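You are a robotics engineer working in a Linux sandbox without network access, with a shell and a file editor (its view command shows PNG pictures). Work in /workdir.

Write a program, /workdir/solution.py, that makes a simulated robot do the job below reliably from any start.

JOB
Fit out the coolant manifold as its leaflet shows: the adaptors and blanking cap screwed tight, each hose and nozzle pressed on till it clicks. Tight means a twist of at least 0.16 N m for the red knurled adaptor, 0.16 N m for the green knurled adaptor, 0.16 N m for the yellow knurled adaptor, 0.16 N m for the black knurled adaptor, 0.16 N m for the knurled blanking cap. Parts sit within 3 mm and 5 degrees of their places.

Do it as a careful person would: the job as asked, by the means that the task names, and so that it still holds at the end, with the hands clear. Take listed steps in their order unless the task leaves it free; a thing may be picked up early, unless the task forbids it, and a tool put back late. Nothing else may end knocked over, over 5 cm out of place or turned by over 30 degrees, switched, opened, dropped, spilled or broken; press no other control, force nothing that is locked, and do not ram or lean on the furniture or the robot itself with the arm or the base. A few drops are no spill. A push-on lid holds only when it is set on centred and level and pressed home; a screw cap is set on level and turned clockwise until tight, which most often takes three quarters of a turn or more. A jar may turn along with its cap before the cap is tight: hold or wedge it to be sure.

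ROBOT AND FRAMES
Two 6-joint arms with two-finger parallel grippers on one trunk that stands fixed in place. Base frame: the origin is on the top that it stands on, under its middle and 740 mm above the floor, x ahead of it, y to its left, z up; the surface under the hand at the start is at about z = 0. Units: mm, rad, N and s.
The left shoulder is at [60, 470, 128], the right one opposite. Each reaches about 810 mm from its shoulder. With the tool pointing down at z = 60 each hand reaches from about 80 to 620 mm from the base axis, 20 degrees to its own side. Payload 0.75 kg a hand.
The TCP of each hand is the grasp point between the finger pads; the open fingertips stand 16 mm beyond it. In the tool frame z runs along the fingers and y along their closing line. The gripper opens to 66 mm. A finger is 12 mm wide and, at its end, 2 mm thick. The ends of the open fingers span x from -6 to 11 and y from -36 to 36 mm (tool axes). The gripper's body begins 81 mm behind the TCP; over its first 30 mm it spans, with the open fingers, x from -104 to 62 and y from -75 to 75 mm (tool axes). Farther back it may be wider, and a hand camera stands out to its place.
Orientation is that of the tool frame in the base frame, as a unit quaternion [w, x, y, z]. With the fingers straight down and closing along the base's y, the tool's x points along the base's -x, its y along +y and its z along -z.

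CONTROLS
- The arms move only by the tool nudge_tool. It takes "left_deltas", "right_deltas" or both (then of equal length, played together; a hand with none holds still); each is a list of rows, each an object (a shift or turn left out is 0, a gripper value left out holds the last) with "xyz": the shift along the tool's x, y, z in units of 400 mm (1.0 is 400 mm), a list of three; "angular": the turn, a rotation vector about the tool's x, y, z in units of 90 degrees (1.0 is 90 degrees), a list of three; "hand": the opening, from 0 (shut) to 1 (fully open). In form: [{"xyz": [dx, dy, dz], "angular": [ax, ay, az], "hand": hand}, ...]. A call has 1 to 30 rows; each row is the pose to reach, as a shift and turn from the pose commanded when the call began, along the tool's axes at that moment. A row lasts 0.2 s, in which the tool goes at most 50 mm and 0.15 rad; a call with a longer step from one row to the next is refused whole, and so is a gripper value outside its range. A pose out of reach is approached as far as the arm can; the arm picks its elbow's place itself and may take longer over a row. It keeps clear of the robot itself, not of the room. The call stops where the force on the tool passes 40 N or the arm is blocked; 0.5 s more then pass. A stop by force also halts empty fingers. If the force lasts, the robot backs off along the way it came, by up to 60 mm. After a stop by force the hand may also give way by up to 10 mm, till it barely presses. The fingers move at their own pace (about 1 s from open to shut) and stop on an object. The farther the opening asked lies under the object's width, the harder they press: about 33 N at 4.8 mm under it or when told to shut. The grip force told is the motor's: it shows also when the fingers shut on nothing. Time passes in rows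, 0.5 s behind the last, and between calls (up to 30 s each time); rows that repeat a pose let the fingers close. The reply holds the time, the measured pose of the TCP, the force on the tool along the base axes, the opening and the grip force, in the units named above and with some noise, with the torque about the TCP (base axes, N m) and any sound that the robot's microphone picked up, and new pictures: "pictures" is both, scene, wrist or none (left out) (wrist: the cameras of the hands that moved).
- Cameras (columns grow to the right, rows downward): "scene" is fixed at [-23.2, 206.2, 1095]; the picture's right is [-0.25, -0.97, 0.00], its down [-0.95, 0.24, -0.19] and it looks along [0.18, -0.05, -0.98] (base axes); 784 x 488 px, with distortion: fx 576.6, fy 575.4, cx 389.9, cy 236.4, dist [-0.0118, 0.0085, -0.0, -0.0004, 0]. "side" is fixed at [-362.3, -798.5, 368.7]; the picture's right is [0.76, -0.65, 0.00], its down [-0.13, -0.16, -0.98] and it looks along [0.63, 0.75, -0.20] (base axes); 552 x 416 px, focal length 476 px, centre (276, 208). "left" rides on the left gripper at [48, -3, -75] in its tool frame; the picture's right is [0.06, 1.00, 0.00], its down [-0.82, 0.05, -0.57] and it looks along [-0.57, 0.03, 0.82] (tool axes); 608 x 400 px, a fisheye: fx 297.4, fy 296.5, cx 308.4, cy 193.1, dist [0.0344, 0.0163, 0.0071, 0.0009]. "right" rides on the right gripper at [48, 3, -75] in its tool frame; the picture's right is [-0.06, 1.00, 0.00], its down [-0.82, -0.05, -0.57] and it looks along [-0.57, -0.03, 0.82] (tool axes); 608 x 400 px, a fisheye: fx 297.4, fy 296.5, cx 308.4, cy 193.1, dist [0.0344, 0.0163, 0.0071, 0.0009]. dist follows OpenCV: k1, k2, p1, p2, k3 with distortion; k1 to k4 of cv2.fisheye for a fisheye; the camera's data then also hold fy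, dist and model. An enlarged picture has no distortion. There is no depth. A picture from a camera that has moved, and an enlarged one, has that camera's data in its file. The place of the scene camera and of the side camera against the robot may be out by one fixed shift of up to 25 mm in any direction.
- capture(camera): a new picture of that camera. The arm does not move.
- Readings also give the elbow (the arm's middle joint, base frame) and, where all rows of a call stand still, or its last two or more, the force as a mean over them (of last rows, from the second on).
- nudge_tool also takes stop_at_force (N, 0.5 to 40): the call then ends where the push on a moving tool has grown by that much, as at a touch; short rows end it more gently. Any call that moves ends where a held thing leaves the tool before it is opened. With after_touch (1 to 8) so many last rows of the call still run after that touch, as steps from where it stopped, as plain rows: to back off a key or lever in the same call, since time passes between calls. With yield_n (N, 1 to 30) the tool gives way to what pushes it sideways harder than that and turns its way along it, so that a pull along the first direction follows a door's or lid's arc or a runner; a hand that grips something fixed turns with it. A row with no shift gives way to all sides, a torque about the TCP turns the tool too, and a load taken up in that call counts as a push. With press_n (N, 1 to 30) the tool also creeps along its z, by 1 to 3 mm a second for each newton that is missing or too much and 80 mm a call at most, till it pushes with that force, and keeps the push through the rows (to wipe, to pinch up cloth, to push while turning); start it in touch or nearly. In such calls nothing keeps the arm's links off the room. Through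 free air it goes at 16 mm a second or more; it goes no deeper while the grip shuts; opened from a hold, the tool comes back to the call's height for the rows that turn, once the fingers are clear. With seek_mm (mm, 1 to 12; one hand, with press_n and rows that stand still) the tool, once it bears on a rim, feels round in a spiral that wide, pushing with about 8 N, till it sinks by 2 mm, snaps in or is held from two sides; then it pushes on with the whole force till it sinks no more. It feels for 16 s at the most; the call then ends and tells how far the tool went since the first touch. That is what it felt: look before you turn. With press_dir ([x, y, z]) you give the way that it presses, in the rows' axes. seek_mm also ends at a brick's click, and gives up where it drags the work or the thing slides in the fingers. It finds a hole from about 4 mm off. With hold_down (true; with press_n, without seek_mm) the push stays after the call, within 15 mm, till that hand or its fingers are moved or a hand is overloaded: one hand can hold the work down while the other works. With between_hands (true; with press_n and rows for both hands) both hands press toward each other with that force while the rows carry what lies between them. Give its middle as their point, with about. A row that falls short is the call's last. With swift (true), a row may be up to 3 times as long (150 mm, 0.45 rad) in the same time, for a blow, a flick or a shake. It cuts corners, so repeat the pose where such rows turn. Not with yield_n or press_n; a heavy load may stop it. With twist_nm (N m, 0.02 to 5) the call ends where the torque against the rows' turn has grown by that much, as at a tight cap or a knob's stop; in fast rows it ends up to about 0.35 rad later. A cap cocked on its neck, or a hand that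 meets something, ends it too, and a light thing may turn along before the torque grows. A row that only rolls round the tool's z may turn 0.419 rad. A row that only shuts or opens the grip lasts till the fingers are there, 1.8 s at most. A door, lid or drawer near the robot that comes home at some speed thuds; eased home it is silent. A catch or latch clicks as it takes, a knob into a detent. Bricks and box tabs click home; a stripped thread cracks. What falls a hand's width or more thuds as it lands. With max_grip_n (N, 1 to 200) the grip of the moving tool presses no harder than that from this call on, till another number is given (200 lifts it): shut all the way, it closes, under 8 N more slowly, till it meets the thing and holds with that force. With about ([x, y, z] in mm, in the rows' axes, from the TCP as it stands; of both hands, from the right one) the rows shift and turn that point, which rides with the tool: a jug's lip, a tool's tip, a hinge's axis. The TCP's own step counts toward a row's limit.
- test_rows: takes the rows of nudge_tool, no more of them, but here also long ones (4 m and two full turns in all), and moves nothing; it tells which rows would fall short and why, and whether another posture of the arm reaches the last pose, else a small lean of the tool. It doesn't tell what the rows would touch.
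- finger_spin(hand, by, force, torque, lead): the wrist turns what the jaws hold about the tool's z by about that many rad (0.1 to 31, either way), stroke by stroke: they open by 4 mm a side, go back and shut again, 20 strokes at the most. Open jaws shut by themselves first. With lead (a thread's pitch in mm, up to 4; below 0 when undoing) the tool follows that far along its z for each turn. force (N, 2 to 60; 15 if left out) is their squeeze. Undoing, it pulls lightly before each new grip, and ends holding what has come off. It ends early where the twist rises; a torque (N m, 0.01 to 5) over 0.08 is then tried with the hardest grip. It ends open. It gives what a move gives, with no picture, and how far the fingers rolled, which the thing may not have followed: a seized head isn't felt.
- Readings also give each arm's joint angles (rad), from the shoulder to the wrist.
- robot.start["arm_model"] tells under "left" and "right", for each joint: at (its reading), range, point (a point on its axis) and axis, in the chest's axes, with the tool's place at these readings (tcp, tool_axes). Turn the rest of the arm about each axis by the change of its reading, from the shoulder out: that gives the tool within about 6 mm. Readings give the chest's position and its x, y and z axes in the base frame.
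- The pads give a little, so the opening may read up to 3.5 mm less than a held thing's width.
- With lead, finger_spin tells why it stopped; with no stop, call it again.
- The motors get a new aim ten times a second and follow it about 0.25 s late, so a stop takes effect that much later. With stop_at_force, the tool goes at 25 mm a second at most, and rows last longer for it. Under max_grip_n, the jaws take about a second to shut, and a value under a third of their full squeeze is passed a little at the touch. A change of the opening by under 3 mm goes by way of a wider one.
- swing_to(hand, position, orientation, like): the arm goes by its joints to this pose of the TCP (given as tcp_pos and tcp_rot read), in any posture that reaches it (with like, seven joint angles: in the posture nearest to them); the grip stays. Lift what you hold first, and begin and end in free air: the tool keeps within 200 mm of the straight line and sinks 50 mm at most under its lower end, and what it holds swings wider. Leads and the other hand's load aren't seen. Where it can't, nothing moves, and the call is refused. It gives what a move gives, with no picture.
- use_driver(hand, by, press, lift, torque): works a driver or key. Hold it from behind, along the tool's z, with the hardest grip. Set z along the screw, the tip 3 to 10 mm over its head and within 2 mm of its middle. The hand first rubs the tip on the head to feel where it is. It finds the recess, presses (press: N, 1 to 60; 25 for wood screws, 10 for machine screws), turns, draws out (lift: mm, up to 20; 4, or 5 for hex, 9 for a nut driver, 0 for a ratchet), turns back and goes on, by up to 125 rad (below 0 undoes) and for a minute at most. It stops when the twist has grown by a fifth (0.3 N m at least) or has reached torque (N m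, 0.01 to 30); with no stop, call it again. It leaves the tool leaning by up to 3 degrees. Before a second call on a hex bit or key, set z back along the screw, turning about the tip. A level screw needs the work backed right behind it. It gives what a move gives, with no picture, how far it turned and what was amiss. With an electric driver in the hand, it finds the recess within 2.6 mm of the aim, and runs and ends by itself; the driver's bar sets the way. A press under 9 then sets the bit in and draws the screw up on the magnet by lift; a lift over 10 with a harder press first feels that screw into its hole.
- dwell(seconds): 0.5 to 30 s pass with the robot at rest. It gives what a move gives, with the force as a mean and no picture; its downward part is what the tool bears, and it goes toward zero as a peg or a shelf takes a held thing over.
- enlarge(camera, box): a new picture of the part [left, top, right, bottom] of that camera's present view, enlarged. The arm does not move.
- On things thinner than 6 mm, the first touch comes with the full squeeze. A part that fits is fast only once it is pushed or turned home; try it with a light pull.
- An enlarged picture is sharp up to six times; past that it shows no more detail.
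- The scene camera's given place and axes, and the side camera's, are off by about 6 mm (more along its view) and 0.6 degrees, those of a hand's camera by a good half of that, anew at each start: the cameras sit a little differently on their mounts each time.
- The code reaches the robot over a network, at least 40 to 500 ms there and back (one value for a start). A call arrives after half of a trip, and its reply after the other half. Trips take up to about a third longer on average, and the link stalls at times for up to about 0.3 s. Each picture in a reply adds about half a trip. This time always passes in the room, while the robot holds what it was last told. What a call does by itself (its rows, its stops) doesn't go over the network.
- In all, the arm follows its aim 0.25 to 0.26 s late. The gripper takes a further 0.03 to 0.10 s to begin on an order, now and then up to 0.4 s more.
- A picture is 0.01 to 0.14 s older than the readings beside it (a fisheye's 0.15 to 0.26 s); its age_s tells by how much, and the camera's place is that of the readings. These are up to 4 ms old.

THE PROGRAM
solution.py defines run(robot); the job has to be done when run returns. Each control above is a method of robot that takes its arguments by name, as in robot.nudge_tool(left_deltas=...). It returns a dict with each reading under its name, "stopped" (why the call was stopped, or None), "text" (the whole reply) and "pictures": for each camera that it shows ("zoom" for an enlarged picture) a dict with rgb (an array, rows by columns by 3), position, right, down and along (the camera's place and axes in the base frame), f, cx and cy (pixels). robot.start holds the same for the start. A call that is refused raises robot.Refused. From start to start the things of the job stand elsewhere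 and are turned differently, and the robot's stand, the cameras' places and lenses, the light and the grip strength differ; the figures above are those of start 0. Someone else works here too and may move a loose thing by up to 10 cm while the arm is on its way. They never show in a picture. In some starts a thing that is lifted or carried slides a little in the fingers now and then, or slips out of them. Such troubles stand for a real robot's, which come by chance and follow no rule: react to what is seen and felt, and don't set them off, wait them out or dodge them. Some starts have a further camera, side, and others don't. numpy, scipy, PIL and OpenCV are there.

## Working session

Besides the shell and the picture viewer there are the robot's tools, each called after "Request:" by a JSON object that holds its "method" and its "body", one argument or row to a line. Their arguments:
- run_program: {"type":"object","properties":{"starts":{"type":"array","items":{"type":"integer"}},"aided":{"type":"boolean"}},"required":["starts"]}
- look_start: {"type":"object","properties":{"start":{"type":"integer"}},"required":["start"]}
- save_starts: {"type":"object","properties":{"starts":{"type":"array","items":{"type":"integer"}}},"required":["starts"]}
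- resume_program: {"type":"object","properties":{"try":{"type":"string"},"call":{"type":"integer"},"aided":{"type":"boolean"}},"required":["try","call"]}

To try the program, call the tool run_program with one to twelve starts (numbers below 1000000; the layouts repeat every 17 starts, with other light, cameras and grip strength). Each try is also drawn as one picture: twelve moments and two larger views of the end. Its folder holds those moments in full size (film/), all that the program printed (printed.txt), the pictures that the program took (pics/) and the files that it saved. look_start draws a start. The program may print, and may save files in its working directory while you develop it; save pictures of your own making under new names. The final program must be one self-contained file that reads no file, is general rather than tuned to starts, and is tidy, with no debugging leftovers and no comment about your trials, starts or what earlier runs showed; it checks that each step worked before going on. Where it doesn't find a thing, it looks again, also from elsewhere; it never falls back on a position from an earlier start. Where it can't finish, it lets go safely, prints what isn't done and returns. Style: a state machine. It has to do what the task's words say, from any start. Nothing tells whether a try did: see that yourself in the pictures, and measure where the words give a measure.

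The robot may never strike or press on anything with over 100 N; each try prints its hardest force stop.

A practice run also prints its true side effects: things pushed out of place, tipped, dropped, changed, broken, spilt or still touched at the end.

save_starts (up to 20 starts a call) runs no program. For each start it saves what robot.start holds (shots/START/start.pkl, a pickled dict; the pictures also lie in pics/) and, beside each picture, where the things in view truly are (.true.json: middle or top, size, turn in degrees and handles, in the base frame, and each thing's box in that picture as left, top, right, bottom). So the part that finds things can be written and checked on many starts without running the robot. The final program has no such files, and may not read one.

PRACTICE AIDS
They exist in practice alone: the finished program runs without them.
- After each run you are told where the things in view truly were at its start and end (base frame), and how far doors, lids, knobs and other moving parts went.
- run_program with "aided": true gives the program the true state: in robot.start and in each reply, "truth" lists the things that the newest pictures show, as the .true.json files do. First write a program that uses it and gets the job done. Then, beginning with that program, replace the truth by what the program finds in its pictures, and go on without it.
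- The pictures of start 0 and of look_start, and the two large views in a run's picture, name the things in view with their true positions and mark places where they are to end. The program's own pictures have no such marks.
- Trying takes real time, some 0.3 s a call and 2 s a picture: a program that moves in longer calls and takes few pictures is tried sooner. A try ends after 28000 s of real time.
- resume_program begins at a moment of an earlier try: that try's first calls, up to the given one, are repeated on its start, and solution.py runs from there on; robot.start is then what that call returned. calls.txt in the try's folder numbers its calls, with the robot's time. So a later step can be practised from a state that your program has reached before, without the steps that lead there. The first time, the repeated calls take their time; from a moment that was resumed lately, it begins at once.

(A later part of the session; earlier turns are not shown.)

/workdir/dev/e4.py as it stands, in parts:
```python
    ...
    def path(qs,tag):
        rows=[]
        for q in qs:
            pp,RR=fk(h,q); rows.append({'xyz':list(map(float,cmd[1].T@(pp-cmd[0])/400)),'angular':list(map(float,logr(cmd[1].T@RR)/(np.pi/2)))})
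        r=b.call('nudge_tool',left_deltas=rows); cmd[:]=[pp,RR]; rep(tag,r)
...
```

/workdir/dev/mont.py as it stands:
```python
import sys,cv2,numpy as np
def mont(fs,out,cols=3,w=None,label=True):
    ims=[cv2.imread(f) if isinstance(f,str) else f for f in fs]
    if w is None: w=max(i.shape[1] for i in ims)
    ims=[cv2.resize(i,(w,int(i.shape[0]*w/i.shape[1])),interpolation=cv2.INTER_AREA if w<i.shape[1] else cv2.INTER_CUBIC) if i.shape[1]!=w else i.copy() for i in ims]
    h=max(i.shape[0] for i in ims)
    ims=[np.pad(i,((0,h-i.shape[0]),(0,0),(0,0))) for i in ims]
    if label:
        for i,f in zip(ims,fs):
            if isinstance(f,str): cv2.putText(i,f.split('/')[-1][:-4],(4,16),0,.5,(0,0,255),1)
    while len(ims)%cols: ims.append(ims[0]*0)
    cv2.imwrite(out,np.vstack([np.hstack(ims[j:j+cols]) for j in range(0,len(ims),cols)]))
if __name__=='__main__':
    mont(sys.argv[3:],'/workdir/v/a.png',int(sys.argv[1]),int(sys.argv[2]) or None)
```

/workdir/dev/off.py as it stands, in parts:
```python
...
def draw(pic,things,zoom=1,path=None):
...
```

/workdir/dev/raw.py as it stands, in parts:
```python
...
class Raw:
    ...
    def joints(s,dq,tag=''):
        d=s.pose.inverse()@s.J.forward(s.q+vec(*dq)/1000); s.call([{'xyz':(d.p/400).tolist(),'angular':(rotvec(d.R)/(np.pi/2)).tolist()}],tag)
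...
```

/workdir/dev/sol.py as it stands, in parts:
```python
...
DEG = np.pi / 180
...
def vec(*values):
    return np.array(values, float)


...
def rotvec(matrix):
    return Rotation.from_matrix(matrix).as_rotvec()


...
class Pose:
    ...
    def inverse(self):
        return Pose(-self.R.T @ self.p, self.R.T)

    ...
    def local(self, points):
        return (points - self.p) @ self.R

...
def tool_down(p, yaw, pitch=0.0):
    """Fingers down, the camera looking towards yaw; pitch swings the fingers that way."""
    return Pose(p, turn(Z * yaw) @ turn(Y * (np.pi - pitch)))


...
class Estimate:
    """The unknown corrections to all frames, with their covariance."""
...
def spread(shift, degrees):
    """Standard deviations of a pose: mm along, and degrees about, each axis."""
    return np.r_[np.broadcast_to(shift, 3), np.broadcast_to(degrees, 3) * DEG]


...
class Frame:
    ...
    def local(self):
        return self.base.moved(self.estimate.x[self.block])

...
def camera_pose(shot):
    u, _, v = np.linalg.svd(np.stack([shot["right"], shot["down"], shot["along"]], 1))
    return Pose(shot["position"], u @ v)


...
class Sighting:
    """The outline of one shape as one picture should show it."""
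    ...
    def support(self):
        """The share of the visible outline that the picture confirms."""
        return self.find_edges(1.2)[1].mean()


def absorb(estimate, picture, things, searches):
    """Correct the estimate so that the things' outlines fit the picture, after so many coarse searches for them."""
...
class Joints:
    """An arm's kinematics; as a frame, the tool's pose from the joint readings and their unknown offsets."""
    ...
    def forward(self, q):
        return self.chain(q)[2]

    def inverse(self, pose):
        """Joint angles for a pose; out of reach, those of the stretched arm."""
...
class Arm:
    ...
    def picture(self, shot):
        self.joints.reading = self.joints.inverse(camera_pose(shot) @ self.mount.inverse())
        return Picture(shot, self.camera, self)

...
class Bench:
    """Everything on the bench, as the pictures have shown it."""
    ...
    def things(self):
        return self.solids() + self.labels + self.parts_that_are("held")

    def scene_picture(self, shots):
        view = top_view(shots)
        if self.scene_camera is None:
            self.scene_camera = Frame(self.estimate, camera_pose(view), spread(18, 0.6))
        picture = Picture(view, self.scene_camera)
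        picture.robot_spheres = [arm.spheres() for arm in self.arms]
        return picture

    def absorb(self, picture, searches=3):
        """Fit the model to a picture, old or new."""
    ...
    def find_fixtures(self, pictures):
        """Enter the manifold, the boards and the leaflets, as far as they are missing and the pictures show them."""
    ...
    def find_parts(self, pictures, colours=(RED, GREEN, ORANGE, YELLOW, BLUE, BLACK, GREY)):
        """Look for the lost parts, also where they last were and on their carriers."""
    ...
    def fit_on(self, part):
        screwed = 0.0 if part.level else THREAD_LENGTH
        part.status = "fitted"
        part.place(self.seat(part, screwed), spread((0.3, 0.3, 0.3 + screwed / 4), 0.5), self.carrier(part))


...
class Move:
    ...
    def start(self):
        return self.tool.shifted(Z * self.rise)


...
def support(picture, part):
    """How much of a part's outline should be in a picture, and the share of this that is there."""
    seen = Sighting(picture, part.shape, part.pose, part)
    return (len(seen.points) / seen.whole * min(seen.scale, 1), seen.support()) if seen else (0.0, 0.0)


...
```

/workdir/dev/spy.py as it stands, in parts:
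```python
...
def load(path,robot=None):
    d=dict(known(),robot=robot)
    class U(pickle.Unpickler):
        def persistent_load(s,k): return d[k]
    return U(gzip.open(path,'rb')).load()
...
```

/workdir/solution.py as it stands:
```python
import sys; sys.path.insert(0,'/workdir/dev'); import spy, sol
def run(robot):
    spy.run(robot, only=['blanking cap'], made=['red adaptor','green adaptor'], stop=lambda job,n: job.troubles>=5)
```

```bash
cd /workdir; cat dev/spy.py dev/build.sh dev/ed.py dev/wrapper.py
```

```text
# development wrapper: logs states, calls and (aided) truth against the estimate
import sys,time,pickle,traceback,os,gzip,resource; sys.path.insert(0,'/workdir/dev')
import sol
from sol import *
np.set_printoptions(precision=1,suppress=True,linewidth=200)
def tname(n): return n.replace('knurled ','')
_assign=Bench.assign
def _assign2(b,options):
    ch=_assign(b,options)
    for m in ch: m.part.match=m
    return ch
if not hasattr(Bench,'hooked'): Bench.assign=_assign2; Bench.hooked=True
def known():
    d={k:v for k,v in vars(sol).items() if isinstance(v,(Colour,Lathe,Block))}; d.update({'S:'+k:v for k,v in SHAPES.items()}); return d
def dump(obj,path):
    ids={id(v):k for k,v in known().items()}
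    class P(pickle.Pickler):
        def persistent_id(s,o): return 'robot' if isinstance(o,Spy) else ids.get(id(o))
    with gzip.open(path,'wb',1) as f: P(f).dump(obj)
def load(path,robot=None):
    d=dict(known(),robot=robot)
    class U(pickle.Unpickler):
        def persistent_load(s,k): return d[k]
    return U(gzip.open(path,'rb')).load()
class Spy:
    def __init__(s,r): s.r=r; s.start=r.start; s.Refused=r.Refused; s.n=0; s.truth={}; s.fresh={}; s.t=0; s.log=open('log.txt','w'); s.moves=[]; s.shot=None
    def say(s,*a): print(f'[{s.n} {s.t:.0f}]',*a,file=s.log,flush=True)
    def __getattr__(s,name):
        def f(**kw):
            s.n+=1; r=getattr(s.r,name)(**kw); s.t=r.get('time',s.t)
            if 'truth' in r: s.fresh={tname(t['name']):t for t in r['truth']}; s.truth.update(s.fresh)
            if name!='nudge_tool' and 'heard' in r['text']: s.say('   reply',name,[l for l in r['text'].split('\n') if 'heard' in l])
            if name=='nudge_tool':
                h='left' if 'left_deltas' in kw else 'right'
                s.moves.append((s.n,h,kw,{k:v for k,v in r.items() if k.startswith(h) or k in('time','stopped')}))
                extra=[l for l in r['text'].split('\n') if l.strip() and not l.startswith(('left_','right_','chest','time','left joints','right joints','stop'))]
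                if extra or r['stopped']: s.say('   reply',(r['stopped'] or '')[:75],' | '.join(extra)[:200])
            return r
        return f
def start_number(): return int(os.getcwd().split('start')[-1])
def run(robot,only=None,stop=None,resume=None,keep=True,made=None,drop=0,seed=0):
    sol.print=lambda *a: say('PRINT',*a) or (str(a[0]).startswith('Not done') and (only or stop) or print(str(a[0])[:110]))
    spy=Spy(robot); t0=time.time(); say=spy.say; box={}
    def wrap_state(n):
        f=getattr(Job,n)
        def g(job):
            b=job.bench
            if n=='choose': dump((job,spy.truth),f'state{spy.n:04d}.gz')
            say(n.upper(),job.part.name if job.part and n!='choose' else '',*(['real %.0f'%(time.time()-t0)] if n=='choose' else []))
            try: r=f(job)
            except (Trouble,spy.Refused) as e: say('TROUBLE',e); raise
            if n=='survey':
                say(' found',[(p.name,p.status,round(float(p.match.support),2) if hasattr(p,'match') else 0,round(angle(p.pose.axis,Z)/DEG)) for p in b.parts.values() if p.status in('lost','loose') and (p.status=='lost' or p.match.support<.65 or angle(p.pose.axis,Z)>.1)])
                for p in b.parts_that_are('lost','loose','seated'):
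                    t=spy.truth.get(p.name)
                    if t and (p.status=='lost' or p.tries or np.linalg.norm(p.middle-t['centre'])>14): say('  where',p.name,p.status,p.middle,'t%.0f'%(angle(p.pose.axis,Z)/DEG),'true',t['centre'],t['tilt'])
                for p in b.parts.values():
                    if only and p.name not in only: p.tries=99
            if n in('choose','repress') and r is State.APPROACH:
                k,u=job.pick,job.put
                say(' plan',job.part.name,k.arm.name,'at',job.part.pose.p,'tilt %.0f'%(angle(job.part.pose.axis,Z)/DEG),'lean %.0f'%(np.arctan2(-k.local.axis[0],-k.local.axis[2])/DEG),'h %.0f'%np.linalg.norm(k.local.p-CONTACT),'open',k.opening,'cost %.1f %.1f'%(k.cost,u.cost),'fit' if u.onto_carrier or u is k else ('bench',u.target.p,round(angle(u.target.axis,Z)/DEG)))
            if n=='grasp': say(' opening',job.arm.opening)
            if n=='screw': say(' turned %.1f'%job.part.turned)
            if stop and stop(job,n): return State.DONE
            return r
        setattr(Job,n,g)
    for st in State:
        if st is not State.DONE: wrap_state(st.name.lower())
    absorb0=Bench.absorb
    def absorb2(b,pic,**kw):
        job=box['job']; p=job.part
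        if not p: return absorb0(b,pic,**kw)
        before=p.local if p.status=='held' else None; was=p.middle
        if keep: dump((job,spy.truth,pic.lab.astype(np.float16),{k:v for k,v in vars(pic).items() if k!='lab'}),f'look{spy.n:04d}.gz')
        absorb0(b,pic)
        v,sh=support(pic,p); msg=f'  look v{v:.2f} s{sh:.2f}'
        if before: msg+=f' inhand {p.local.p} d{p.local.p-before.p} ax{p.local.axis[:2]/DEG}'
        t=spy.fresh.get(p.name)
        if t:
            ref=[(q.middle-spy.truth[q.name]['centre'],np.linalg.norm(q.middle-p.middle)) for q in b.parts_that_are('loose','fitted') if q is not p and q.name in spy.truth]
            w=np.array([1/(30+d)**2*(np.linalg.norm(e)<14) for e,d in ref]); off=w@np.array([e for e,_ in ref])/w.sum()
            msg+=f" err{p.middle-off-t['centre']} tilt {angle(p.pose.axis,Z)/DEG:.1f}/{t['tilt']} z{t['centre'][2]:.0f}"+(f" yaw{t['yaw']:.0f}" if p.level==0 and p.status in('seated','fitted') else '')
        low=[(q.name,round(float(a),2),round(float(c),2)) for q in b.parts_that_are('loose','fitted') for a,c in [support(pic,q)] if a>.5 and c<.45 and q is not p]
        say(msg,low or '')
        from off import draw
        cv2.imwrite(f'k{spy.n:04d}.jpg',draw(pic,b.things(),1))
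    Bench.absorb=absorb2
    lower,settle=Arm.lower,Arm.settle
    def lower2(a,tool,point=CONTACT,**kw):
        n=spy.n; k=len(spy.moves); z=a.tool.pose.p[2]; off=z-a.joints.forward(a.joints.reading).p[2]; g=lower(a,tool,point,**kw)
        say(f'  lower n{spy.n-n}',a.tool.pose.apply(point)-tool.apply(point),'ax%.1f'%(angle(a.tool.pose.axis,tool.axis)/DEG),np.array([z]+[m[3][a.name+'_tcp_pos'][2]+off for m in spy.moves[k:]])-tool.p[2])
        return g
    def settle2(a,tool,tolerance,point=CONTACT):
        n=spy.n; e=a.tool.pose.apply(point)-tool.apply(point); settle(a,tool,tolerance,point)
        if spy.n>n: say(f'  settle{tolerance} n{spy.n-n}',e,'->',a.tool.pose.apply(point)-tool.apply(point),'ax%.1f'%(angle(a.tool.pose.axis,tool.axis)/DEG))
    Arm.lower,Arm.settle=lower2,settle2
    twist,tighten,tw=Arm.twist,Job.tighten,[]
    def twist2(a,by): tw.append(twist(a,by)); return tw[-1]
    def tighten2(job):
        del tw[:]; p=job.arm.tool.pose.p; r=tighten(job); say('  tighten from %.1f'%job.part.turned,' '.join('%.2f'%t for t in tw),'=%.2f'%r,'moved',job.arm.tool.pose.p-p); return r
    Arm.twist,Job.tighten=twist2,tighten2
    if drop:
        rng=np.random.default_rng([start_number(),seed]); dropped=set(); travel,carry=Arm.travel,Job.carry; armed=[]
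        def travel2(a,postures):
            if not armed or a is not armed[0]: return travel(a,postures)
            armed.pop(); rows=[a.joints.reading]
            for q in postures: rows+=a.joints.between(rows[-1],q,32,.1)+[q]
            k=int(rng.integers(1,len(rows))); k0=max(k-3,0); nudge=Arm.nudge
            if k0: a.follow(rows[1:k0+1])
            Arm.nudge=lambda s,r,**o: nudge(s,[dict(x,hand=.6) for x in r],**o)
            try: a.follow(rows[k0+1:k+2])
            finally: Arm.nudge=nudge
            say('TESTDROP row',k,'of',len(rows),'at',a.tool.pose.p); a.grip(0); raise Trouble('test drop')
        def carry2(job):
            if job.part.name not in dropped and rng.random()<drop: armed.append(job.arm)
            dropped.add(job.part.name); return carry(job)
        Arm.travel,Job.carry=travel2,carry2
    if made is not None:
        spy.start=dict(spy.dwell(seconds=.5),pictures={c:spy.capture(camera=c)['pictures'][c] for c in('left','right')}); add=Bench.add_manifold
        def add2(b,pose):
            add(b,pose)
            for n in made: b.fit_on(b.parts[n]); box['job'].link.clicks+=b.parts[n].level>0
        Bench.add_manifold=add2
    if resume:
        job,spy.truth=load(resume,spy); first=[1]; sv=Job.survey
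        def once(job):
            if first: first.pop(); return State.CHOOSE
            return sv(job)
        Job.survey=once
    else: job=Job(spy)
    box['job']=job
    try: job.run()
    except Exception: say(traceback.format_exc()); print(traceback.format_exc()[-900:])
    finally: pickle.dump(spy.moves,open('moves.pkl','wb'))
    print('calls',spy.n,'t',spy.t,'real %.0f'%(time.time()-t0),'fitted',len(job.bench.parts_that_are('fitted')),'clicks',job.link.clicks,'pops',job.link.pops,'MB',resource.getrusage(0).ru_maxrss//1024)
#!/bin/sh
# joins src/*.py into dev/sol.py ; with "final" also into solution.py
cd /workdir; python3 - <<'P'
import glob
open('dev/sol.py','w').write('\n\n\n'.join(open(f).read().strip('\n') for f in sorted(glob.glob('src/*.py')))+'\n')
P
[ "$1" = final ] && cp dev/sol.py solution.py; true
def sub(path, old, new):
    path='/workdir/'+path; s=open(path).read(); assert s.count(old)==1,(path,old,s.count(old)); open(path,'w').write(s.replace(old,new))
def cut(path, start, end, new):
    path='/workdir/'+path; s=open(path).read(); assert s.count(start)==1,(start,s.count(start)); i=s.index(start); k=s.index(end,i) if end else len(s); open(path,'w').write(s[:i]+new+s[k:])
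G,S,M,A,B,P,J=('src/'+n+'.py' for n in ('10_geometry','20_shapes','30_model','40_arm','50_bench','60_plan','70_job'))
import sys; sys.path.insert(0,'/workdir/dev'); import spy, sol
def run(robot):
    spy.run(robot, stop=lambda job,n: job.troubles>=6)
```

```bash
cd /workdir; head -80 runs/036_start60/log.txt | cut -c1-330; ls runs/036_start60 | head -80; ls runs/036_start60/pics | head -40; cat dev/off.py
```

```text
[3 389] SURVEY 
[46 466]  found [('cone nozzle', 'loose', 0.59, 0), ('medium hose', 'loose', 0.55, 91), ('blanking cap', 'loose', 0.62, 180), ('yellow adaptor', 'loose', 0.51, 0), ('short hose', 'lost', 0, 0), ('flare nozzle', 'loose', 0.56, 1), ('stub nozzle', 'lost', 0, 0)]
[46 466]   where yellow adaptor loose [129.8 292.5  15.4] t0 true [129.0, 239.0, 16.0] 0
[46 466]   where short hose lost [ 0.   0.  21.5] t0 true [292.0, -261.0, 22.0] 0
[46 466]   where stub nozzle lost [ 0.  0. 12.] t0 true [98.0, -214.0, 11.0] 113
[46 466] CHOOSE  real 190
[46 466] SURVEY 
[88 569]  found [('cone nozzle', 'loose', 0.62, 0), ('medium hose', 'loose', 0.59, 93), ('blanking cap', 'loose', 0.55, 180), ('yellow adaptor', 'loose', 0.55, 0), ('short hose', 'lost', 0, 0), ('flare nozzle', 'loose', 0.62, 0), ('stub nozzle', 'lost', 0, 0)]
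[88 569]   where longest hose loose [ 372.2 -143.2   59.9] t0 true [369.0, -143.0, 60.0] 0
[88 569]   where cone nozzle loose [ 249.4 -164.3   29.9] t0 true [247.0, -164.0, 30.0] 0
[88 569]   where medium hose loose [ 434.9 -187.5    9. ] t93 true [431.0, -187.0, 10.0] 91
[88 569]   where needle nozzle loose [372.8  85.2  24.3] t0 true [370.0, 84.0, 25.0] 0
[88 569]   where yellow adaptor loose [129.6 242.3  15.5] t0 true [129.0, 239.0, 16.0] 0
[88 569]   where short hose lost [ 0.   0.  21.5] t0 true [292.0, -261.0, 22.0] 0
[88 569]   where flare nozzle loose [ 144.6 -156.7   18.6] t0 true [143.0, -156.0, 18.0] 0
[88 569]   where black adaptor loose [350.6   4.7  15.2] t0 true [348.0, 4.0, 16.0] 0
[88 569]   where long hose loose [233.  -69.7  39.7] t0 true [231.0, -70.0, 39.0] 0
[88 569]   where stub nozzle lost [ 0.  0. 12.] t0 true [98.0, -214.0, 11.0] 113
[88 569] CHOOSE  real 395
[88 569] SURVEY 
[130 676]  found [('cone nozzle', 'loose', 0.58, 0), ('medium hose', 'loose', 0.6, 91), ('blanking cap', 'loose', 0.54, 180), ('short hose', 'lost', 0, 0), ('flare nozzle', 'loose', 0.58, 0), ('stub nozzle', 'lost', 0, 0)]
[130 676]   where longest hose loose [ 371.  -142.3   59.8] t0 true [369.0, -143.0, 60.0] 0
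[130 676]   where cone nozzle loose [ 247.6 -163.4   30. ] t0 true [247.0, -164.0, 30.0] 0
[130 676]   where medium hose loose [ 432.7 -186.2    9.4] t91 true [431.0, -187.0, 10.0] 91
[130 676]   where needle nozzle loose [371.3  86.8  24.4] t0 true [370.0, 84.0, 25.0] 0
[130 676]   where yellow adaptor loose [130.2 295.3  15.4] t0 true [129.0, 239.0, 16.0] 0
[130 676]   where short hose lost [ 0.   0.  21.5] t0 true [292.0, -261.0, 22.0] 0
[130 676]   where flare nozzle loose [ 142.5 -155.6   18.4] t0 true [143.0, -156.0, 18.0] 0
[130 676]   where black adaptor loose [349.1   6.1  15.1] t0 true [348.0, 4.0, 16.0] 0
[130 676]   where long hose loose [231.3 -68.5  39.4] t0 true [231.0, -70.0, 39.0] 0
[130 676]   where stub nozzle lost [ 0.  0. 12.] t0 true [98.0, -214.0, 11.0] 113
[130 676] CHOOSE  real 593
[130 676]  plan blanking cap left at [208.3   3.8  18. ] tilt 180 lean 135 h 10 open 46.0 cost 2.0 9.4 ('bench', array([147.8,  55.5,  13. ]), 90)
[130 676] APPROACH blanking cap
[135 722]   settle1.5 n1 [ 3.4 -0.3  0. ] -> [-0.1  1.4 -3.8] ax1.1
[136 722]   look v1.00 s0.93 err[ 0.3  0.4 -2.7] tilt 172.2/180 z9 
[138 726]   settle1.5 n2 [-3.3 -4.9 31.5] -> [0.3 0.5 0. ] ax0.5
[139 726]   look v1.00 s0.78 err[ 0.9 -0.3 -3.1] tilt 172.1/180 z9 
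[139 726] GRASP blanking cap
[143 730]   lower n4 [-3.  -2.2 14.8] ax1.1 [18.2 14.7 12.7 14.  14.6]
[146 732]    reply stopped in row 1 (left hand): the force on the tool passed its limit at 40  
[146 732] TROUBLE stopped in row 1 (left hand): the force on the tool passed its limit at 40 N (the readings are from after the stop); the commanded pose is now the measured one
[146 732] PRINT grasp, blanking cap: stopped in row 1 (left hand): the force on the tool passed its limit at 40 N (the readings are from after the stop); the commanded pose is now the measured one
[146 732] RECOVER blanking cap
[147 735] SURVEY 
[192 822]  found [('cone nozzle', 'loose', 0.63, 0), ('medium hose', 'loose', 0.65, 91), ('blanking cap', 'loose', 0.6, 180), ('yellow adaptor', 'lost', 0.65, 1), ('short hose', 'lost', 0, 0), ('flare nozzle', 'loose', 0.62, 0), ('long hose', 'loose', 0.64, 0), ('stub nozzle', 'lost', 0, 0)]
[192 822]   where longest hose loose [ 369.3 -145.    60. ] t0 true [369.0, -143.0, 60.0] 0
[192 822]   where cone nozzle loose [ 246.  -165.5   29.9] t0 true [247.0, -164.0, 30.0] 0
[192 822]   where medium hose loose [ 431.6 -189.2    9.3] t91 true [431.0, -187.0, 10.0] 91
[192 822]   where needle nozzle loose [370.2  83.8  24.5] t0 true [370.0, 84.0, 25.0] 0
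[192 822]   where blanking cap loose [208.7   7.5   9.2] t180 true [210.0, 8.0, 9.0] 180
[192 822]   where yellow adaptor lost [130.1 292.8  15.2] t1 true [129.0, 239.0, 16.0] 0
[192 822]   where short hose lost [ 0.   0.  21.5] t0 true [292.0, -261.0, 22.0] 0
[192 822]   where flare nozzle loose [ 141.4 -157.3   18.7] t0 true [143.0, -156.0, 18.0] 0
[192 822]   where black adaptor loose [348.    3.2  15.3] t0 true [348.0, 4.0, 16.0] 0
[192 822]   where long hose loose [229.8 -70.9  39.3] t0 true [231.0, -70.0, 39.0] 0
[192 822]   where stub nozzle lost [ 0.  0. 12.] t0 true [98.0, -214.0, 11.0] 113
[192 822] CHOOSE  real 852
[192 822] SURVEY 
[237 953]  found [('cone nozzle', 'loose', 0.54, 0), ('medium hose', 'lost', 0.51, 91), ('needle nozzle', 'loose', 0.57, 0), ('blanking cap', 'loose', 0.56, 180), ('yellow adaptor', 'loose', 0.58, 0), ('short hose', 'loose', 0.52, 92), ('flare nozzle', 'loose', 0.64, 0), ('stub nozzle', 'loose', 0.67, 113)]
[237 953]   where longest hose loose [ 373.  -142.9   59.7] t0 true [369.0, -143.0, 60.0] 0
[237 953]   where cone nozzle loose [ 250.1 -164.3   30.1] t0 true [247.0, -164.0, 30.0] 0
[237 953]   where medium hose lost [ 435.7 -187.7    8.6] t91 true [431.0, -187.0, 10.0] 91
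[237 953]   where needle nozzle loose [372.8  85.5  24.8] t0 true [370.0, 84.0, 25.0] 0
[237 953]   where blanking cap loose [211.9   8.9   9.4] t180 true [210.0, 8.0, 9.0] 180
[237 953]   where yellow adaptor loose [129.4 240.2  19.8] t0 true [129.0, 239.0, 16.0] 0
[237 953]   where short hose loose [ 444.2 -187.5    8.7] t92 true [292.0, -261.0, 22.0] 0
[237 953]   where flare nozzle loose [ 145.4 -156.1   18.2] t0 true [143.0, -156.0, 18.0] 0
[237 953]   where black adaptor loose [350.7   5.2  15.3] t0 true [348.0, 4.0, 16.0] 0
[237 953]   where long hose loose [233.6 -69.6  39.3] t1 true [231.0, -70.0, 39.0] 0
[237 953]   where stub nozzle loose [  99.6 -214.7   11.3] t113 true [98.0, -214.0, 11.0] 113
[237 953] CHOOSE  real 1077
[237 953] SURVEY 
[280 1062]  found [('cone nozzle', 'loose', 0.61, 0), ('medium hose', 'loose', 0.58, 92), ('blanking cap', 'loose', 0.56, 0), ('yellow adaptor', 'loose', 0.55, 0), ('short hose', 'lost', 0.52, 92), ('flare nozzle', 'loose', 0.6, 0), ('stub nozzle', 'lost', 0.67, 114)]
[280 1062]   where longest hose loose [ 371.8 -143.5   60. ] t0 true [369.0, -143.0, 60.0] 0
[280 1062]   where cone nozzle loose [ 248.8 -164.6   30. ] t0 true [247.0, -164.0, 30.0] 0
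[280 1062]   where medium hose loose [ 434.4 -187.8    8.9] t92 true [431.0, -187.0, 10.0] 91
[280 1062]   where needle nozzle loose [372.2  85.   24.4] t0 true [370.0, 84.0, 25.0] 0
[280 1062]   where blanking cap loose [210.3   0.6   9.1] t0 true [210.0, 8.0, 9.0] 180
[280 1062]   where yellow adaptor loose [129.  241.5  15.7] t0 true [129.0, 239.0, 16.0] 0
calls.txt
film
film.png
k0136.jpg
k0139.jpg
k0369.jpg
k0373.jpg
k0375.jpg
log.txt
look0136.gz
look0139.gz
look0369.gz
look0373.gz
look0375.gz
moves.pkl
pics
printed.txt
solution.py
state0046.gz
state0088.gz
state0130.gz
state0192.gz
state0237.gz
state0280.gz
state0322.gz
state0364.gz
state0369.gz
state0430.gz
state0474.gz
state0517.gz
state0559.gz
270_left.json
270_left.png
271_right.json
271_right.png
274_scene.json
274_scene.png
275_zoom.json
275_zoom.png
276_zoom.json
276_zoom.png
277_zoom.json
277_zoom.png
278_zoom.json
278_zoom.png
279_zoom.json
279_zoom.png
280_zoom.json
280_zoom.png
281_zoom.json
281_zoom.png
282_zoom.json
282_zoom.png
283_zoom.json
283_zoom.png
286_left.json
286_left.png
288_left.json
288_left.png
290_left.json
290_left.png
292_left.json
292_left.png
296_left.json
296_left.png
298_left.json
298_left.png
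302_right.json
302_right.png
304_right.json
304_right.png
import sys,glob,pickle,time; sys.path.insert(0,'/workdir/dev')
from sol import *
from mont import mont
np.set_printoptions(precision=1,suppress=True,linewidth=170)
def tname(n): return n.replace('knurled ','')
_assign=Bench.assign
def _assign2(b,options):
    ch=_assign(b,options)
    for m in ch: m.part.match=m
    return ch
if not hasattr(Bench,'hooked'): Bench.assign=_assign2; Bench.hooked=True
def draw(pic,things,zoom=1,path=None):
    im=(cv2.cvtColor(pic.lab,cv2.COLOR_LAB2BGR)*255).clip(0,255).astype(np.uint8); im=cv2.resize(im,None,fx=zoom,fy=zoom,interpolation=cv2.INTER_CUBIC)
    pic.put_in_view(things)
    for t in [t for t in things if t.shape.colour]:
        if t.parent is not None and pic.arm and t.parent is pic.arm.tool: pose=pic.pose@pic.camera.local.inverse()@t.local
        else: pose=t.pose
        s=Sighting(pic,t.shape,pose,t)
        if s:
            for u,w in zip(s.pixels,s.find_edges(1.2)[1]): cv2.circle(im,tuple(np.round(((u+.5)*zoom-.5)*16).astype(int)),12,(255,0,255) if w<.5 else (255,255,0),-1,cv2.LINE_AA,4)
    if path: cv2.imwrite(path,im)
    return im
class Fake: pass
def load(s):
    st,rec=pickle.load(open(glob.glob(f'/workdir/runs/00[89]_start{s}')[0]+'/rec.pkl','rb'))
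    r=Fake(); r.start=st; truth={}
    for t in st['truth']+[t for _,_,rep in rec for t in rep.get('truth',[])]: truth[tname(t['name'])]=t
    return r,rec,truth
def similarity(b,truth):
    K=b.parts_that_are('loose'); P=np.array([p.middle for p in K]); T=np.array([truth[p.name]['centre'] for p in K]); w=np.linalg.norm(P-T-np.median(P-T,0),axis=1)<8
    A_=np.c_[T[:,0]+1j*T[:,1],np.ones(len(T))]; c=np.linalg.lstsq(A_[w],(P[:,0]+1j*P[:,1])[w],rcond=None)[0]
    def f(t): u=c[0]*(t[0]+1j*t[1])+c[1]; return vec(u.real,u.imag,t[2])
    return f,c
def report(b,truth,tag=''):
    out=[]; f,c=similarity(b,truth); E=[]
    for n,p in b.parts.items():
        if p.status=='lost': out.append(f'{n}:LOST'); continue
        t=truth[n]; e=p.middle-f(t['centre']); ti=angle(p.pose.axis,Z)/DEG; E.append(e)
        bad=np.linalg.norm(e)>2 or abs(ti-t['tilt'])>5
        if bad or p.match.support<.6: out.append(f'{n}:{"BAD" if bad else ""}{e}t{ti:.0f}/{t["tilt"]} s{p.match.support:.2f} v{p.match.views:.1f}')
    print(tag,'scale %.3f yaw %.1f'%(abs(c[0]),np.angle(c[0])/DEG),'mad',np.median(np.abs(E),0),'; '.join(out),flush=True)
def survey(s,log=False):
    r,rec,truth=load(s); b=Bench(r); t0=time.time()
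    for a in b.arms: a.joints.reading=a.joints.inverse(tool_down(vec(270,450*a.side,300),0))
    top=b.scene_picture([c for k,c,_ in rec if k in('scene','tile')])
    b.find_fixtures([top]); b.absorb(top)
    b.find_parts([top],(RED,GREEN,ORANGE)); b.absorb(top)
    if log: report(b,truth,'scene %.0f'%(time.time()-t0))
    pics=[top]
    for k,c,rep in rec:
        if k in('left','right'):
            a=b.arms[k=='right']; a.read(rep); p=a.picture(c); b.absorb(p); pics.append(p)
    def again(): b.refit(pics)
    again()
    if log: report(b,truth,'calib %.0f'%(time.time()-t0))
    for p in b.parts.values(): p.status='lost'
    b.find_parts(pics)
    if log: report(b,truth,'found %.0f'%(time.time()-t0))
    again()
    report(b,truth,f'{s} fx{len(b.solids())} %.0fs'%(time.time()-t0))
    return b,pics,truth
if __name__=='__main__':
    for s in map(int,sys.argv[1:]):
        b,pics,truth=survey(s,len(sys.argv)==2)
        if len(sys.argv)==2:
            draw(pics[0],b.things(),1,'/workdir/v/top.png')
            mont([draw(p,b.things()+[p.arm.fingers],1.3) for p in pics[1:][1::2]],'/workdir/v/a.png',2)
            for a in b.arms: print(a.joints.offsets/DEG,b.estimate.x[a.camera.block]/spread(1,1))
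```

```bash
cd /workdir; cat runs/036_start60/pics/270_left.json; echo; cat runs/036_start60/pics/275_zoom.json; echo; sed -n 228,320p runs/036_start60/calls.txt | cut -c1-120; ls runs/034_start60/pics | head -40; ls runs/035_start60; cat runs/034_start60/printed.txt
```

```text
{"position": [215.5, 450.7, 373.9], "right": [-0.0079, 0.9997, 0.025], "down": [0.8081, -0.0083, 0.5889], "along": [0.5889, 0.0249, -0.8078], "f": 297.4, "cx": 308.4, "cy": 193.1, "fy": 296.5, "dist": [0.0344, 0.0163, 0.0071, 0.0009], "model": "fisheye", "age_s": 0.23}
{"position": [-5.6, 3.9, 1008.4], "right": [0.3834, -0.9236, 0.0], "down": [-0.8852, -0.3674, -0.2855], "along": [0.2637, 0.1094, -0.9584], "f": 1621.5, "cx": 633.8, "cy": 569.3, "age_s": 0.036}
228 378.7 s nudge_tool
229 378.8 s capture
230 380.1 s nudge_tool
231 384.9 s nudge_tool
232 387.8 s nudge_tool
233 388.9 s dwell
234 389.0 s capture
235 389.2 s capture
236 390.8 s nudge_tool
237 394.4 s nudge_tool
238 394.6 s capture
239 394.7 s enlarge
240 394.9 s enlarge
241 395.1 s enlarge
242 395.2 s enlarge
243 395.4 s enlarge
244 395.6 s enlarge
245 395.7 s enlarge
246 395.9 s enlarge
247 396.0 s enlarge
248 401.1 s nudge_tool
249 403.2 s nudge_tool
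250 403.3 s capture
251 406.1 s nudge_tool
252 406.2 s capture
253 409.4 s nudge_tool
254 409.6 s capture
255 414.4 s nudge_tool
256 414.5 s capture
257 420.3 s nudge_tool
258 423.1 s nudge_tool
259 423.2 s capture
260 427.3 s nudge_tool
261 427.4 s capture
262 428.6 s nudge_tool
263 433.5 s nudge_tool
264 436.1 s nudge_tool
265 436.2 s capture
266 438.4 s nudge_tool
267 438.6 s capture
268 442.6 s nudge_tool
269 442.8 s capture
270 447.6 s nudge_tool
271 447.7 s capture
272 453.4 s nudge_tool
273 456.2 s nudge_tool
274 456.3 s capture
275 460.4 s nudge_tool
276 460.5 s capture
277 465.5 s nudge_tool
278 465.6 s capture
279 497.3 s nudge_tool
280 497.4 s capture
281 497.5 s enlarge
282 497.7 s enlarge
283 497.9 s enlarge
284 498.1 s enlarge
285 498.2 s enlarge
286 498.4 s enlarge
287 498.6 s enlarge
288 498.8 s enlarge
289 499.0 s enlarge
290 502.4 s nudge_tool
291 505.7 s nudge_tool
292 505.8 s capture
293 508.3 s nudge_tool
294 508.4 s capture
295 511.7 s nudge_tool
296 511.8 s capture
297 516.9 s nudge_tool
298 517.0 s capture
299 522.8 s nudge_tool
300 525.6 s nudge_tool
301 525.7 s capture
302 529.9 s nudge_tool
303 530.0 s capture
304 531.4 s nudge_tool
305 535.1 s nudge_tool
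306 539.2 s nudge_tool
307 539.3 s capture
308 541.4 s nudge_tool
309 541.5 s capture
310 545.6 s nudge_tool
311 545.7 s capture
312 550.6 s nudge_tool
313 550.7 s capture
314 556.5 s nudge_tool
315 559.4 s nudge_tool
316 559.5 s capture
317 563.7 s nudge_tool
318 563.8 s capture
319 569.0 s nudge_tool
320 569.1 s capture
000_left.json
000_left.png
000_right.json
000_right.png
000_scene.json
000_scene.png
000_side.json
000_side.png
004_scene.json
004_scene.png
005_zoom.json
005_zoom.png
006_zoom.json
006_zoom.png
007_zoom.json
007_zoom.png
008_zoom.json
008_zoom.png
009_zoom.json
009_zoom.png
010_zoom.json
010_zoom.png
011_zoom.json
011_zoom.png
012_zoom.json
012_zoom.png
013_zoom.json
013_zoom.png
017_left.json
017_left.png
019_left.json
019_left.png
022_left.json
022_left.png
025_left.json
025_left.png
029_left.json
029_left.png
032_left.json
032_left.png
calls.txt
film
film.png
log.txt
pics
printed.txt
solution.py
carry, blanking cap: stopped in row 8 (left hand): the held thing left the tool; the commanded pose is now the measured one
screw, blanking cap: it doesn't get tight
screw, blanking cap: the fingers didn't close on it
grasp, medium hose: it can't be made out in the fingers
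recover, medium hose: stopped in row 1 (left hand): the held thing left the tool; the commanded pose is now the measured one
```

```bash
cd /workdir; cat > dev/rep.py <<'E'
# replays a survey from a run's pics: rep.py RUN first last [made...]
import sys,glob,json,os; sys.path.insert(0,'/workdir/dev')
from off import *
def shot(path):
    d=json.load(open(path[:-4]+'.json')); d={k:(np.array(v) if isinstance(v,list) else v) for k,v in d.items()}
    d['rgb']=cv2.imread(path)[...,::-1].copy(); return d
def shots(run,a,b):
    fs=sorted(glob.glob(f'/workdir/runs/{run}/pics/*.png'),key=lambda f:int(os.path.basename(f).split('_')[0]))
    return [(os.path.basename(f)[:-4].split('_')[1],shot(f)) for f in fs if a<=int(os.path.basename(f).split('_')[0])<=b]
class L: pass
def bench(sh):
    l=L(); l.start={'pictures':{}}
    for n,side in(('left',1),('right',-1)):
        s=next(s for k,s in sh if k==n); l.start['pictures'][n]=s
        # nominal mount
        Rm=np.array([[.06*side,1,0],[-.82,.05*side,-.57],[-.57,.03*side,.82]]).T
        j=Joints(Estimate(),vec(60,470*side,128.2)); q=j.inverse(camera_pose(s)@MOUNT[n].inverse())
        l.start[n+'_joint angles']=np.insert(q*vec(-side,1,1,-side,1,-side),2,0); l.start[n+'_tcp_pos']=j.forward(q).p; l.start[n+'_opening']=66.0
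    return Bench(l)
_b=pickle.load(open('/workdir/shots/0/start.pkl','rb')) if os.path.exists('/workdir/shots/0/start.pkl') else None
l=L(); l.start=_b; MOUNT={a.name:a.mount for a in Bench(l).arms}
def show(b,tag=''):
    print(tag,*[f"{a.name} off{a.joints.offsets/DEG} cam{b.estimate.x[a.camera.block]/spread(1,1)}" for a in b.arms],'scene',b.estimate.x[b.scene_camera.block]/spread(1,1),'mf',b.manifold.pose.p,flush=True)
def sups(b,pic):
    out=[]
    for t in b.things()+([pic.arm.fingers] if pic.arm else []):
        if t.shape.colour:
            pose=pic.pose@pic.camera.local.inverse()@t.local if pic.arm and t is pic.arm.fingers else t.pose
            s=Sighting(pic,t.shape,pose,t)
            if s and len(s.points)>.3*s.whole: out.append((getattr(t,'name',type(t.shape).__name__[:3])[:6],round(float(s.support()),1)))
    return ' '.join(f'{a}:{c}' for a,c in out)
E
ls shots | head -30; python3 - <<'E'
import sys; sys.path.insert(0,'/workdir/dev')
from rep import *
import spy
job,truth=spy.load('/workdir/runs/036_start60/state0046.gz')
for a in job.bench.arms: print(a.mount.R, rotvec(a.mount.R@MOUNT[a.name].R.T)/DEG)
show(job.bench)
sh=shots('036_start60',270,316)
print([k for k,_ in sh])
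E
```

```text
0
1
10
11
12
13
14
15
16
2
3
4
5
6
7
8
9
[[ 0.1 -0.8 -0.6]
 [ 1.   0.   0. ]
 [ 0.  -0.6  0.8]] [0.1 0.1 0.2]
[[-0.1 -0.8 -0.6]
 [ 1.  -0.1 -0. ]
 [-0.  -0.6  0.8]] [-0.   0.   0.1]
 left off[ 0.8  0.2 -0.5 -1.6  0.5 -2.4] cam[-5.3 -4.3  5.2  0.2  0.2 -0.4] right off[-0.7 -0.3  0.3  1.8 -0.5 -1. ] cam[ 0.4  2.3 -3.  -0.1 -0.1  0.1] scene [-16.4  64.7  -7.7  -0.3  -0.3  -0.3] mf [285.7  70.    0. ]
['left', 'right', 'scene', 'zoom', 'zoom', 'zoom', 'zoom', 'zoom', 'zoom', 'zoom', 'zoom', 'zoom', 'left', 'left', 'left', 'left', 'left', 'left', 'right', 'right', 'right', 'right', 'right', 'right', 'right']
```

```bash
cd /workdir; cat > dev/t1.py <<'E'
import sys; sys.path.insert(0,'/workdir/dev')
from rep import *
sh=shots('036_start60',270,316)
b=bench(sh)
for a in b.arms: a.joints.reading=a.joints.inverse(tool_down(vec(270,450*a.side,300),0))
top=b.scene_picture([s for k,s in sh if k in('scene','zoom')])
b.find_fixtures([top])
for n in ['red adaptor','green adaptor']: b.fit_on(b.parts[n])
show(b,'fix')
b.absorb(top); show(b,'abs'); print(sups(b,top))
b.find_parts([top],(RED,GREEN,ORANGE)); b.absorb(top); show(b,'abs2'); print(sups(b,top))
draw(top,b.things(),1,'/workdir/v/top.png')
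pics=[top]
for k,s in sh[12:]:
    a=b.arms[k=='right']; p=a.picture(s); b.absorb(p); pics.append(p); show(b,k); print('   ',sups(b,p))
E
python3 dev/t1.py
```

```text
fix left off[0. 0. 0. 0. 0. 0.] cam[0. 0. 0. 0. 0. 0.] right off[0. 0. 0. 0. 0. 0.] cam[0. 0. 0. 0. 0. 0.] scene [0. 0. 0. 0. 0. 0.] mf [298. -42.   0.]
abs left off[0. 0. 0. 0. 0. 0.] cam[0. 0. 0. 0. 0. 0.] right off[0. 0. 0. 0. 0. 0.] cam[0. 0. 0. 0. 0. 0.] scene [-0.  -0.3 -5.2 -0.1 -0.   0. ] mf [298.8   9.    0. ]
Blo:0.4 Lat:0.9 Lat:0.9 Lat:0.0 Blo:0.8 Blo:0.8 Blo:0.9 red ad:0.0 green :0.1 Lab:0.0 Lab:0.0 Lab:0.0 Lab:0.0
abs2 left off[0. 0. 0. 0. 0. 0.] cam[0. 0. 0. 0. 0. 0.] right off[0. 0. 0. 0. 0. 0.] cam[0. 0. 0. 0. 0. 0.] scene [-0.  -0.3 -4.9 -0.2  0.  -0. ] mf [298.6   8.6   0. ]
Blo:0.5 Lat:0.9 Lat:0.9 Lat:0.0 Blo:0.8 Blo:0.8 Blo:0.9 red ad:0.0 cone n:0.9 green :0.1 Lab:0.0 Lab:0.0 Lab:0.0 Lab:0.0
left left off[ 0.4  1.3 -0.8 -2.3  0.8 -3.6] cam[-3.3 -2.8  0.8  0.   0.1  0.3] right off[0. 0. 0. 0. 0. 0.] cam[0. 0. 0. 0. 0. 0.] scene [-20.9  55.5  -5.2  -0.1  -0.    0.2] mf [278.1  66.4   0. ]
    Blo:0.9 Lat:0.7 Lat:0.8 Blo:0.1 red ad:0.9 green :0.9 typ:0.6
left left off[ 0.6  0.3 -0.1 -2.1  0.9 -3.4] cam[-3.5 -2.7  0.9  0.1  0.3  0.4] right off[0. 0. 0. 0. 0. 0.] cam[0. 0. 0. 0. 0. 0.] scene [-22.4  59.   -5.3  -0.1  -0.    0.2] mf [276.7  70.1   0. ]
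    Blo:0.6 Lat:0.9 Lat:0.8 Blo:0.0 red ad:0.9 green :0.9 typ:0.6
left left off[-0.3  0.8 -0.8 -1.8  0.5 -4.3] cam[-4.1 -3.2  1.3 -0.   0.4  0.3] right off[0. 0. 0. 0. 0. 0.] cam[0. 0. 0. 0. 0. 0.] scene [-18.3  53.1  -5.5  -0.1  -0.    0.2] mf [281.1  64.6   0. ]
    Blo:0.7 Lat:0.7 Lat:0.8 Lat:0.6 Blo:0.1 Blo:0.2 red ad:0.9 cone n:0.0 green :0.9 typ:0.6
left left off[ 0.4  0.7 -0.6 -1.6  0.4 -3.4] cam[-4.4 -3.3  2.6  0.2  0.3  0.3] right off[0. 0. 0. 0. 0. 0.] cam[0. 0. 0. 0. 0. 0.] scene [-17.6  57.7  -6.7  -0.1  -0.1   0. ] mf [282.7  68.1   0. ]
    Blo:0.9 Lat:0.8 Lat:0.7 Lat:0.7 red ad:0.8 cone n:0.0 green :0.9 Lab:0.8 Lab:1.0 Lab:0.9 Lab:0.9 typ:0.6
left left off[ 0.5  0.7 -0.6 -1.7  0.4 -3.4] cam[-4.4 -3.4  2.6  0.2  0.2  0.2] right off[0. 0. 0. 0. 0. 0.] cam[0. 0. 0. 0. 0. 0.] scene [-17.3  57.4  -6.6  -0.1  -0.1   0. ] mf [283.   67.7   0. ]
    Blo:1.0 Lat:0.5 Lat:0.6 Blo:0.2 green :0.8 typ:0.5
left left off[ 0.6  0.9 -0.9 -1.8  0.4 -3.2] cam[-4.5 -3.5  2.7  0.1  0.2  0.3] right off[0. 0. 0. 0. 0. 0.] cam[0. 0. 0. 0. 0. 0.] scene [-16.   57.1  -6.7  -0.1  -0.1   0. ] mf [284.4  67.3   0. ]
    Blo:0.4 Blo:0.2 red ad:1.0 cone n:0.0 green :0.9 Lab:1.0 Lab:0.9 typ:0.6
right left off[ 0.8  0.9 -0.9 -1.8  0.4 -3.2] cam[-4.5 -3.5  2.7  0.2  0.2  0.3] right off[-0.2 -0.9  1.   1.3 -1.1 -0.8] cam[-0.6  2.  -2.4  0.   0.   0.1] scene [-14.5  57.4  -6.9  -0.1  -0.1   0.2] mf [286.   68.3   0. ]
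    Blo:0.9 Lat:0.9 Lat:0.9 Blo:0.2 Blo:0.2 cone n:0.0 green :0.8 Lab:0.8 Lab:0.7 typ:1.0
right left off[ 0.8  0.9 -0.9 -1.8  0.4 -3.2] cam[-4.5 -3.4  2.7  0.2  0.2  0.3] right off[-0.5 -0.8  0.6  1.4 -0.5 -1. ] cam[-0.6  2.1 -2.4  0.   0.   0.1] scene [-14.2  57.4  -6.9  -0.1  -0.1   0.2] mf [286.3  68.3   0. ]
    Blo:1.0 Lat:0.8 Lat:0.7 Lat:0.8 Blo:0.1 green :0.8 typ:1.0
right left off[ 0.7  0.9 -0.8 -1.7  0.4 -3.2] cam[-4.4 -3.4  2.7  0.2  0.2  0.3] right off[-0.8 -0.6  0.4  1.8 -0.2 -1.3] cam[-0.4  1.9 -2.4 -0.1 -0.   0.1] scene [-16.4  57.4  -8.1  -0.1  -0.2   0.1] mf [285.3  68.1   0. ]
    Blo:1.0 Lat:0.7 Lat:0.7 Lat:0.7 Blo:0.0 Blo:0.1 red ad:0.8 cone n:0.0 green :0.9 typ:1.0
right left off[ 0.8  0.8 -0.7 -1.7  0.4 -3.2] cam[-4.4 -3.4  2.7  0.2  0.2  0.3] right off[-0.8 -0.3  0.3  1.9 -0.4 -1.3] cam[-0.3  1.9 -2.5 -0.1 -0.   0.1] scene [-16.1  58.1  -8.4  -0.1  -0.2   0.1] mf [285.8  69.1   0. ]
    Blo:0.9 Lat:0.7 Lat:0.7 Lat:0.8 Blo:0.3 Blo:0.1 red ad:1.0 cone n:0.0 green :0.9 Lab:0.8 Lab:0.9 Lab:1.0 Lab:1.0 typ:1.0
right left off[ 0.9  0.8 -0.7 -1.7  0.4 -3.2] cam[-4.4 -3.4  2.7  0.2  0.2  0.3] right off[-0.8 -0.2  0.3  1.9 -0.5 -1.4] cam[-0.4  2.  -2.4 -0.1 -0.   0.2] scene [-15.9  58.4  -8.4  -0.1  -0.2   0.2] mf [286.1  69.4   0. ]
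    Lat:0.6 Blo:0.2 cone n:0.0 typ:1.0
right left off[ 0.8  0.7 -0.7 -1.7  0.4 -3.1] cam[-4.4 -3.4  2.7  0.2  0.2  0.3] right off[-0.7 -0.3  0.4  1.8 -0.5 -1.3] cam[-0.4  2.  -2.4 -0.1  0.   0.2] scene [-16.6  58.6  -8.5  -0.1  -0.2   0.1] mf [285.6  69.3   0. ]
    Blo:0.1 Blo:0.2 cone n:0.0 typ:0.8
right left off[ 0.7  0.6 -0.5 -1.7  0.4 -3.1] cam[-4.4 -3.3  2.7  0.2  0.1  0.3] right off[-0.6 -0.5  0.6  1.9 -0.7 -1. ] cam[-0.3  2.2 -2.5 -0.1 -0.   0.2] scene [-17.2  61.4  -7.9  -0.2  -0.2  -0.1] mf [284.6  69.4   0. ]
    Blo:1.0 Lat:0.9 Lat:0.8 Blo:0.1 Blo:0.0 cone n:0.0 typ:0.9
```

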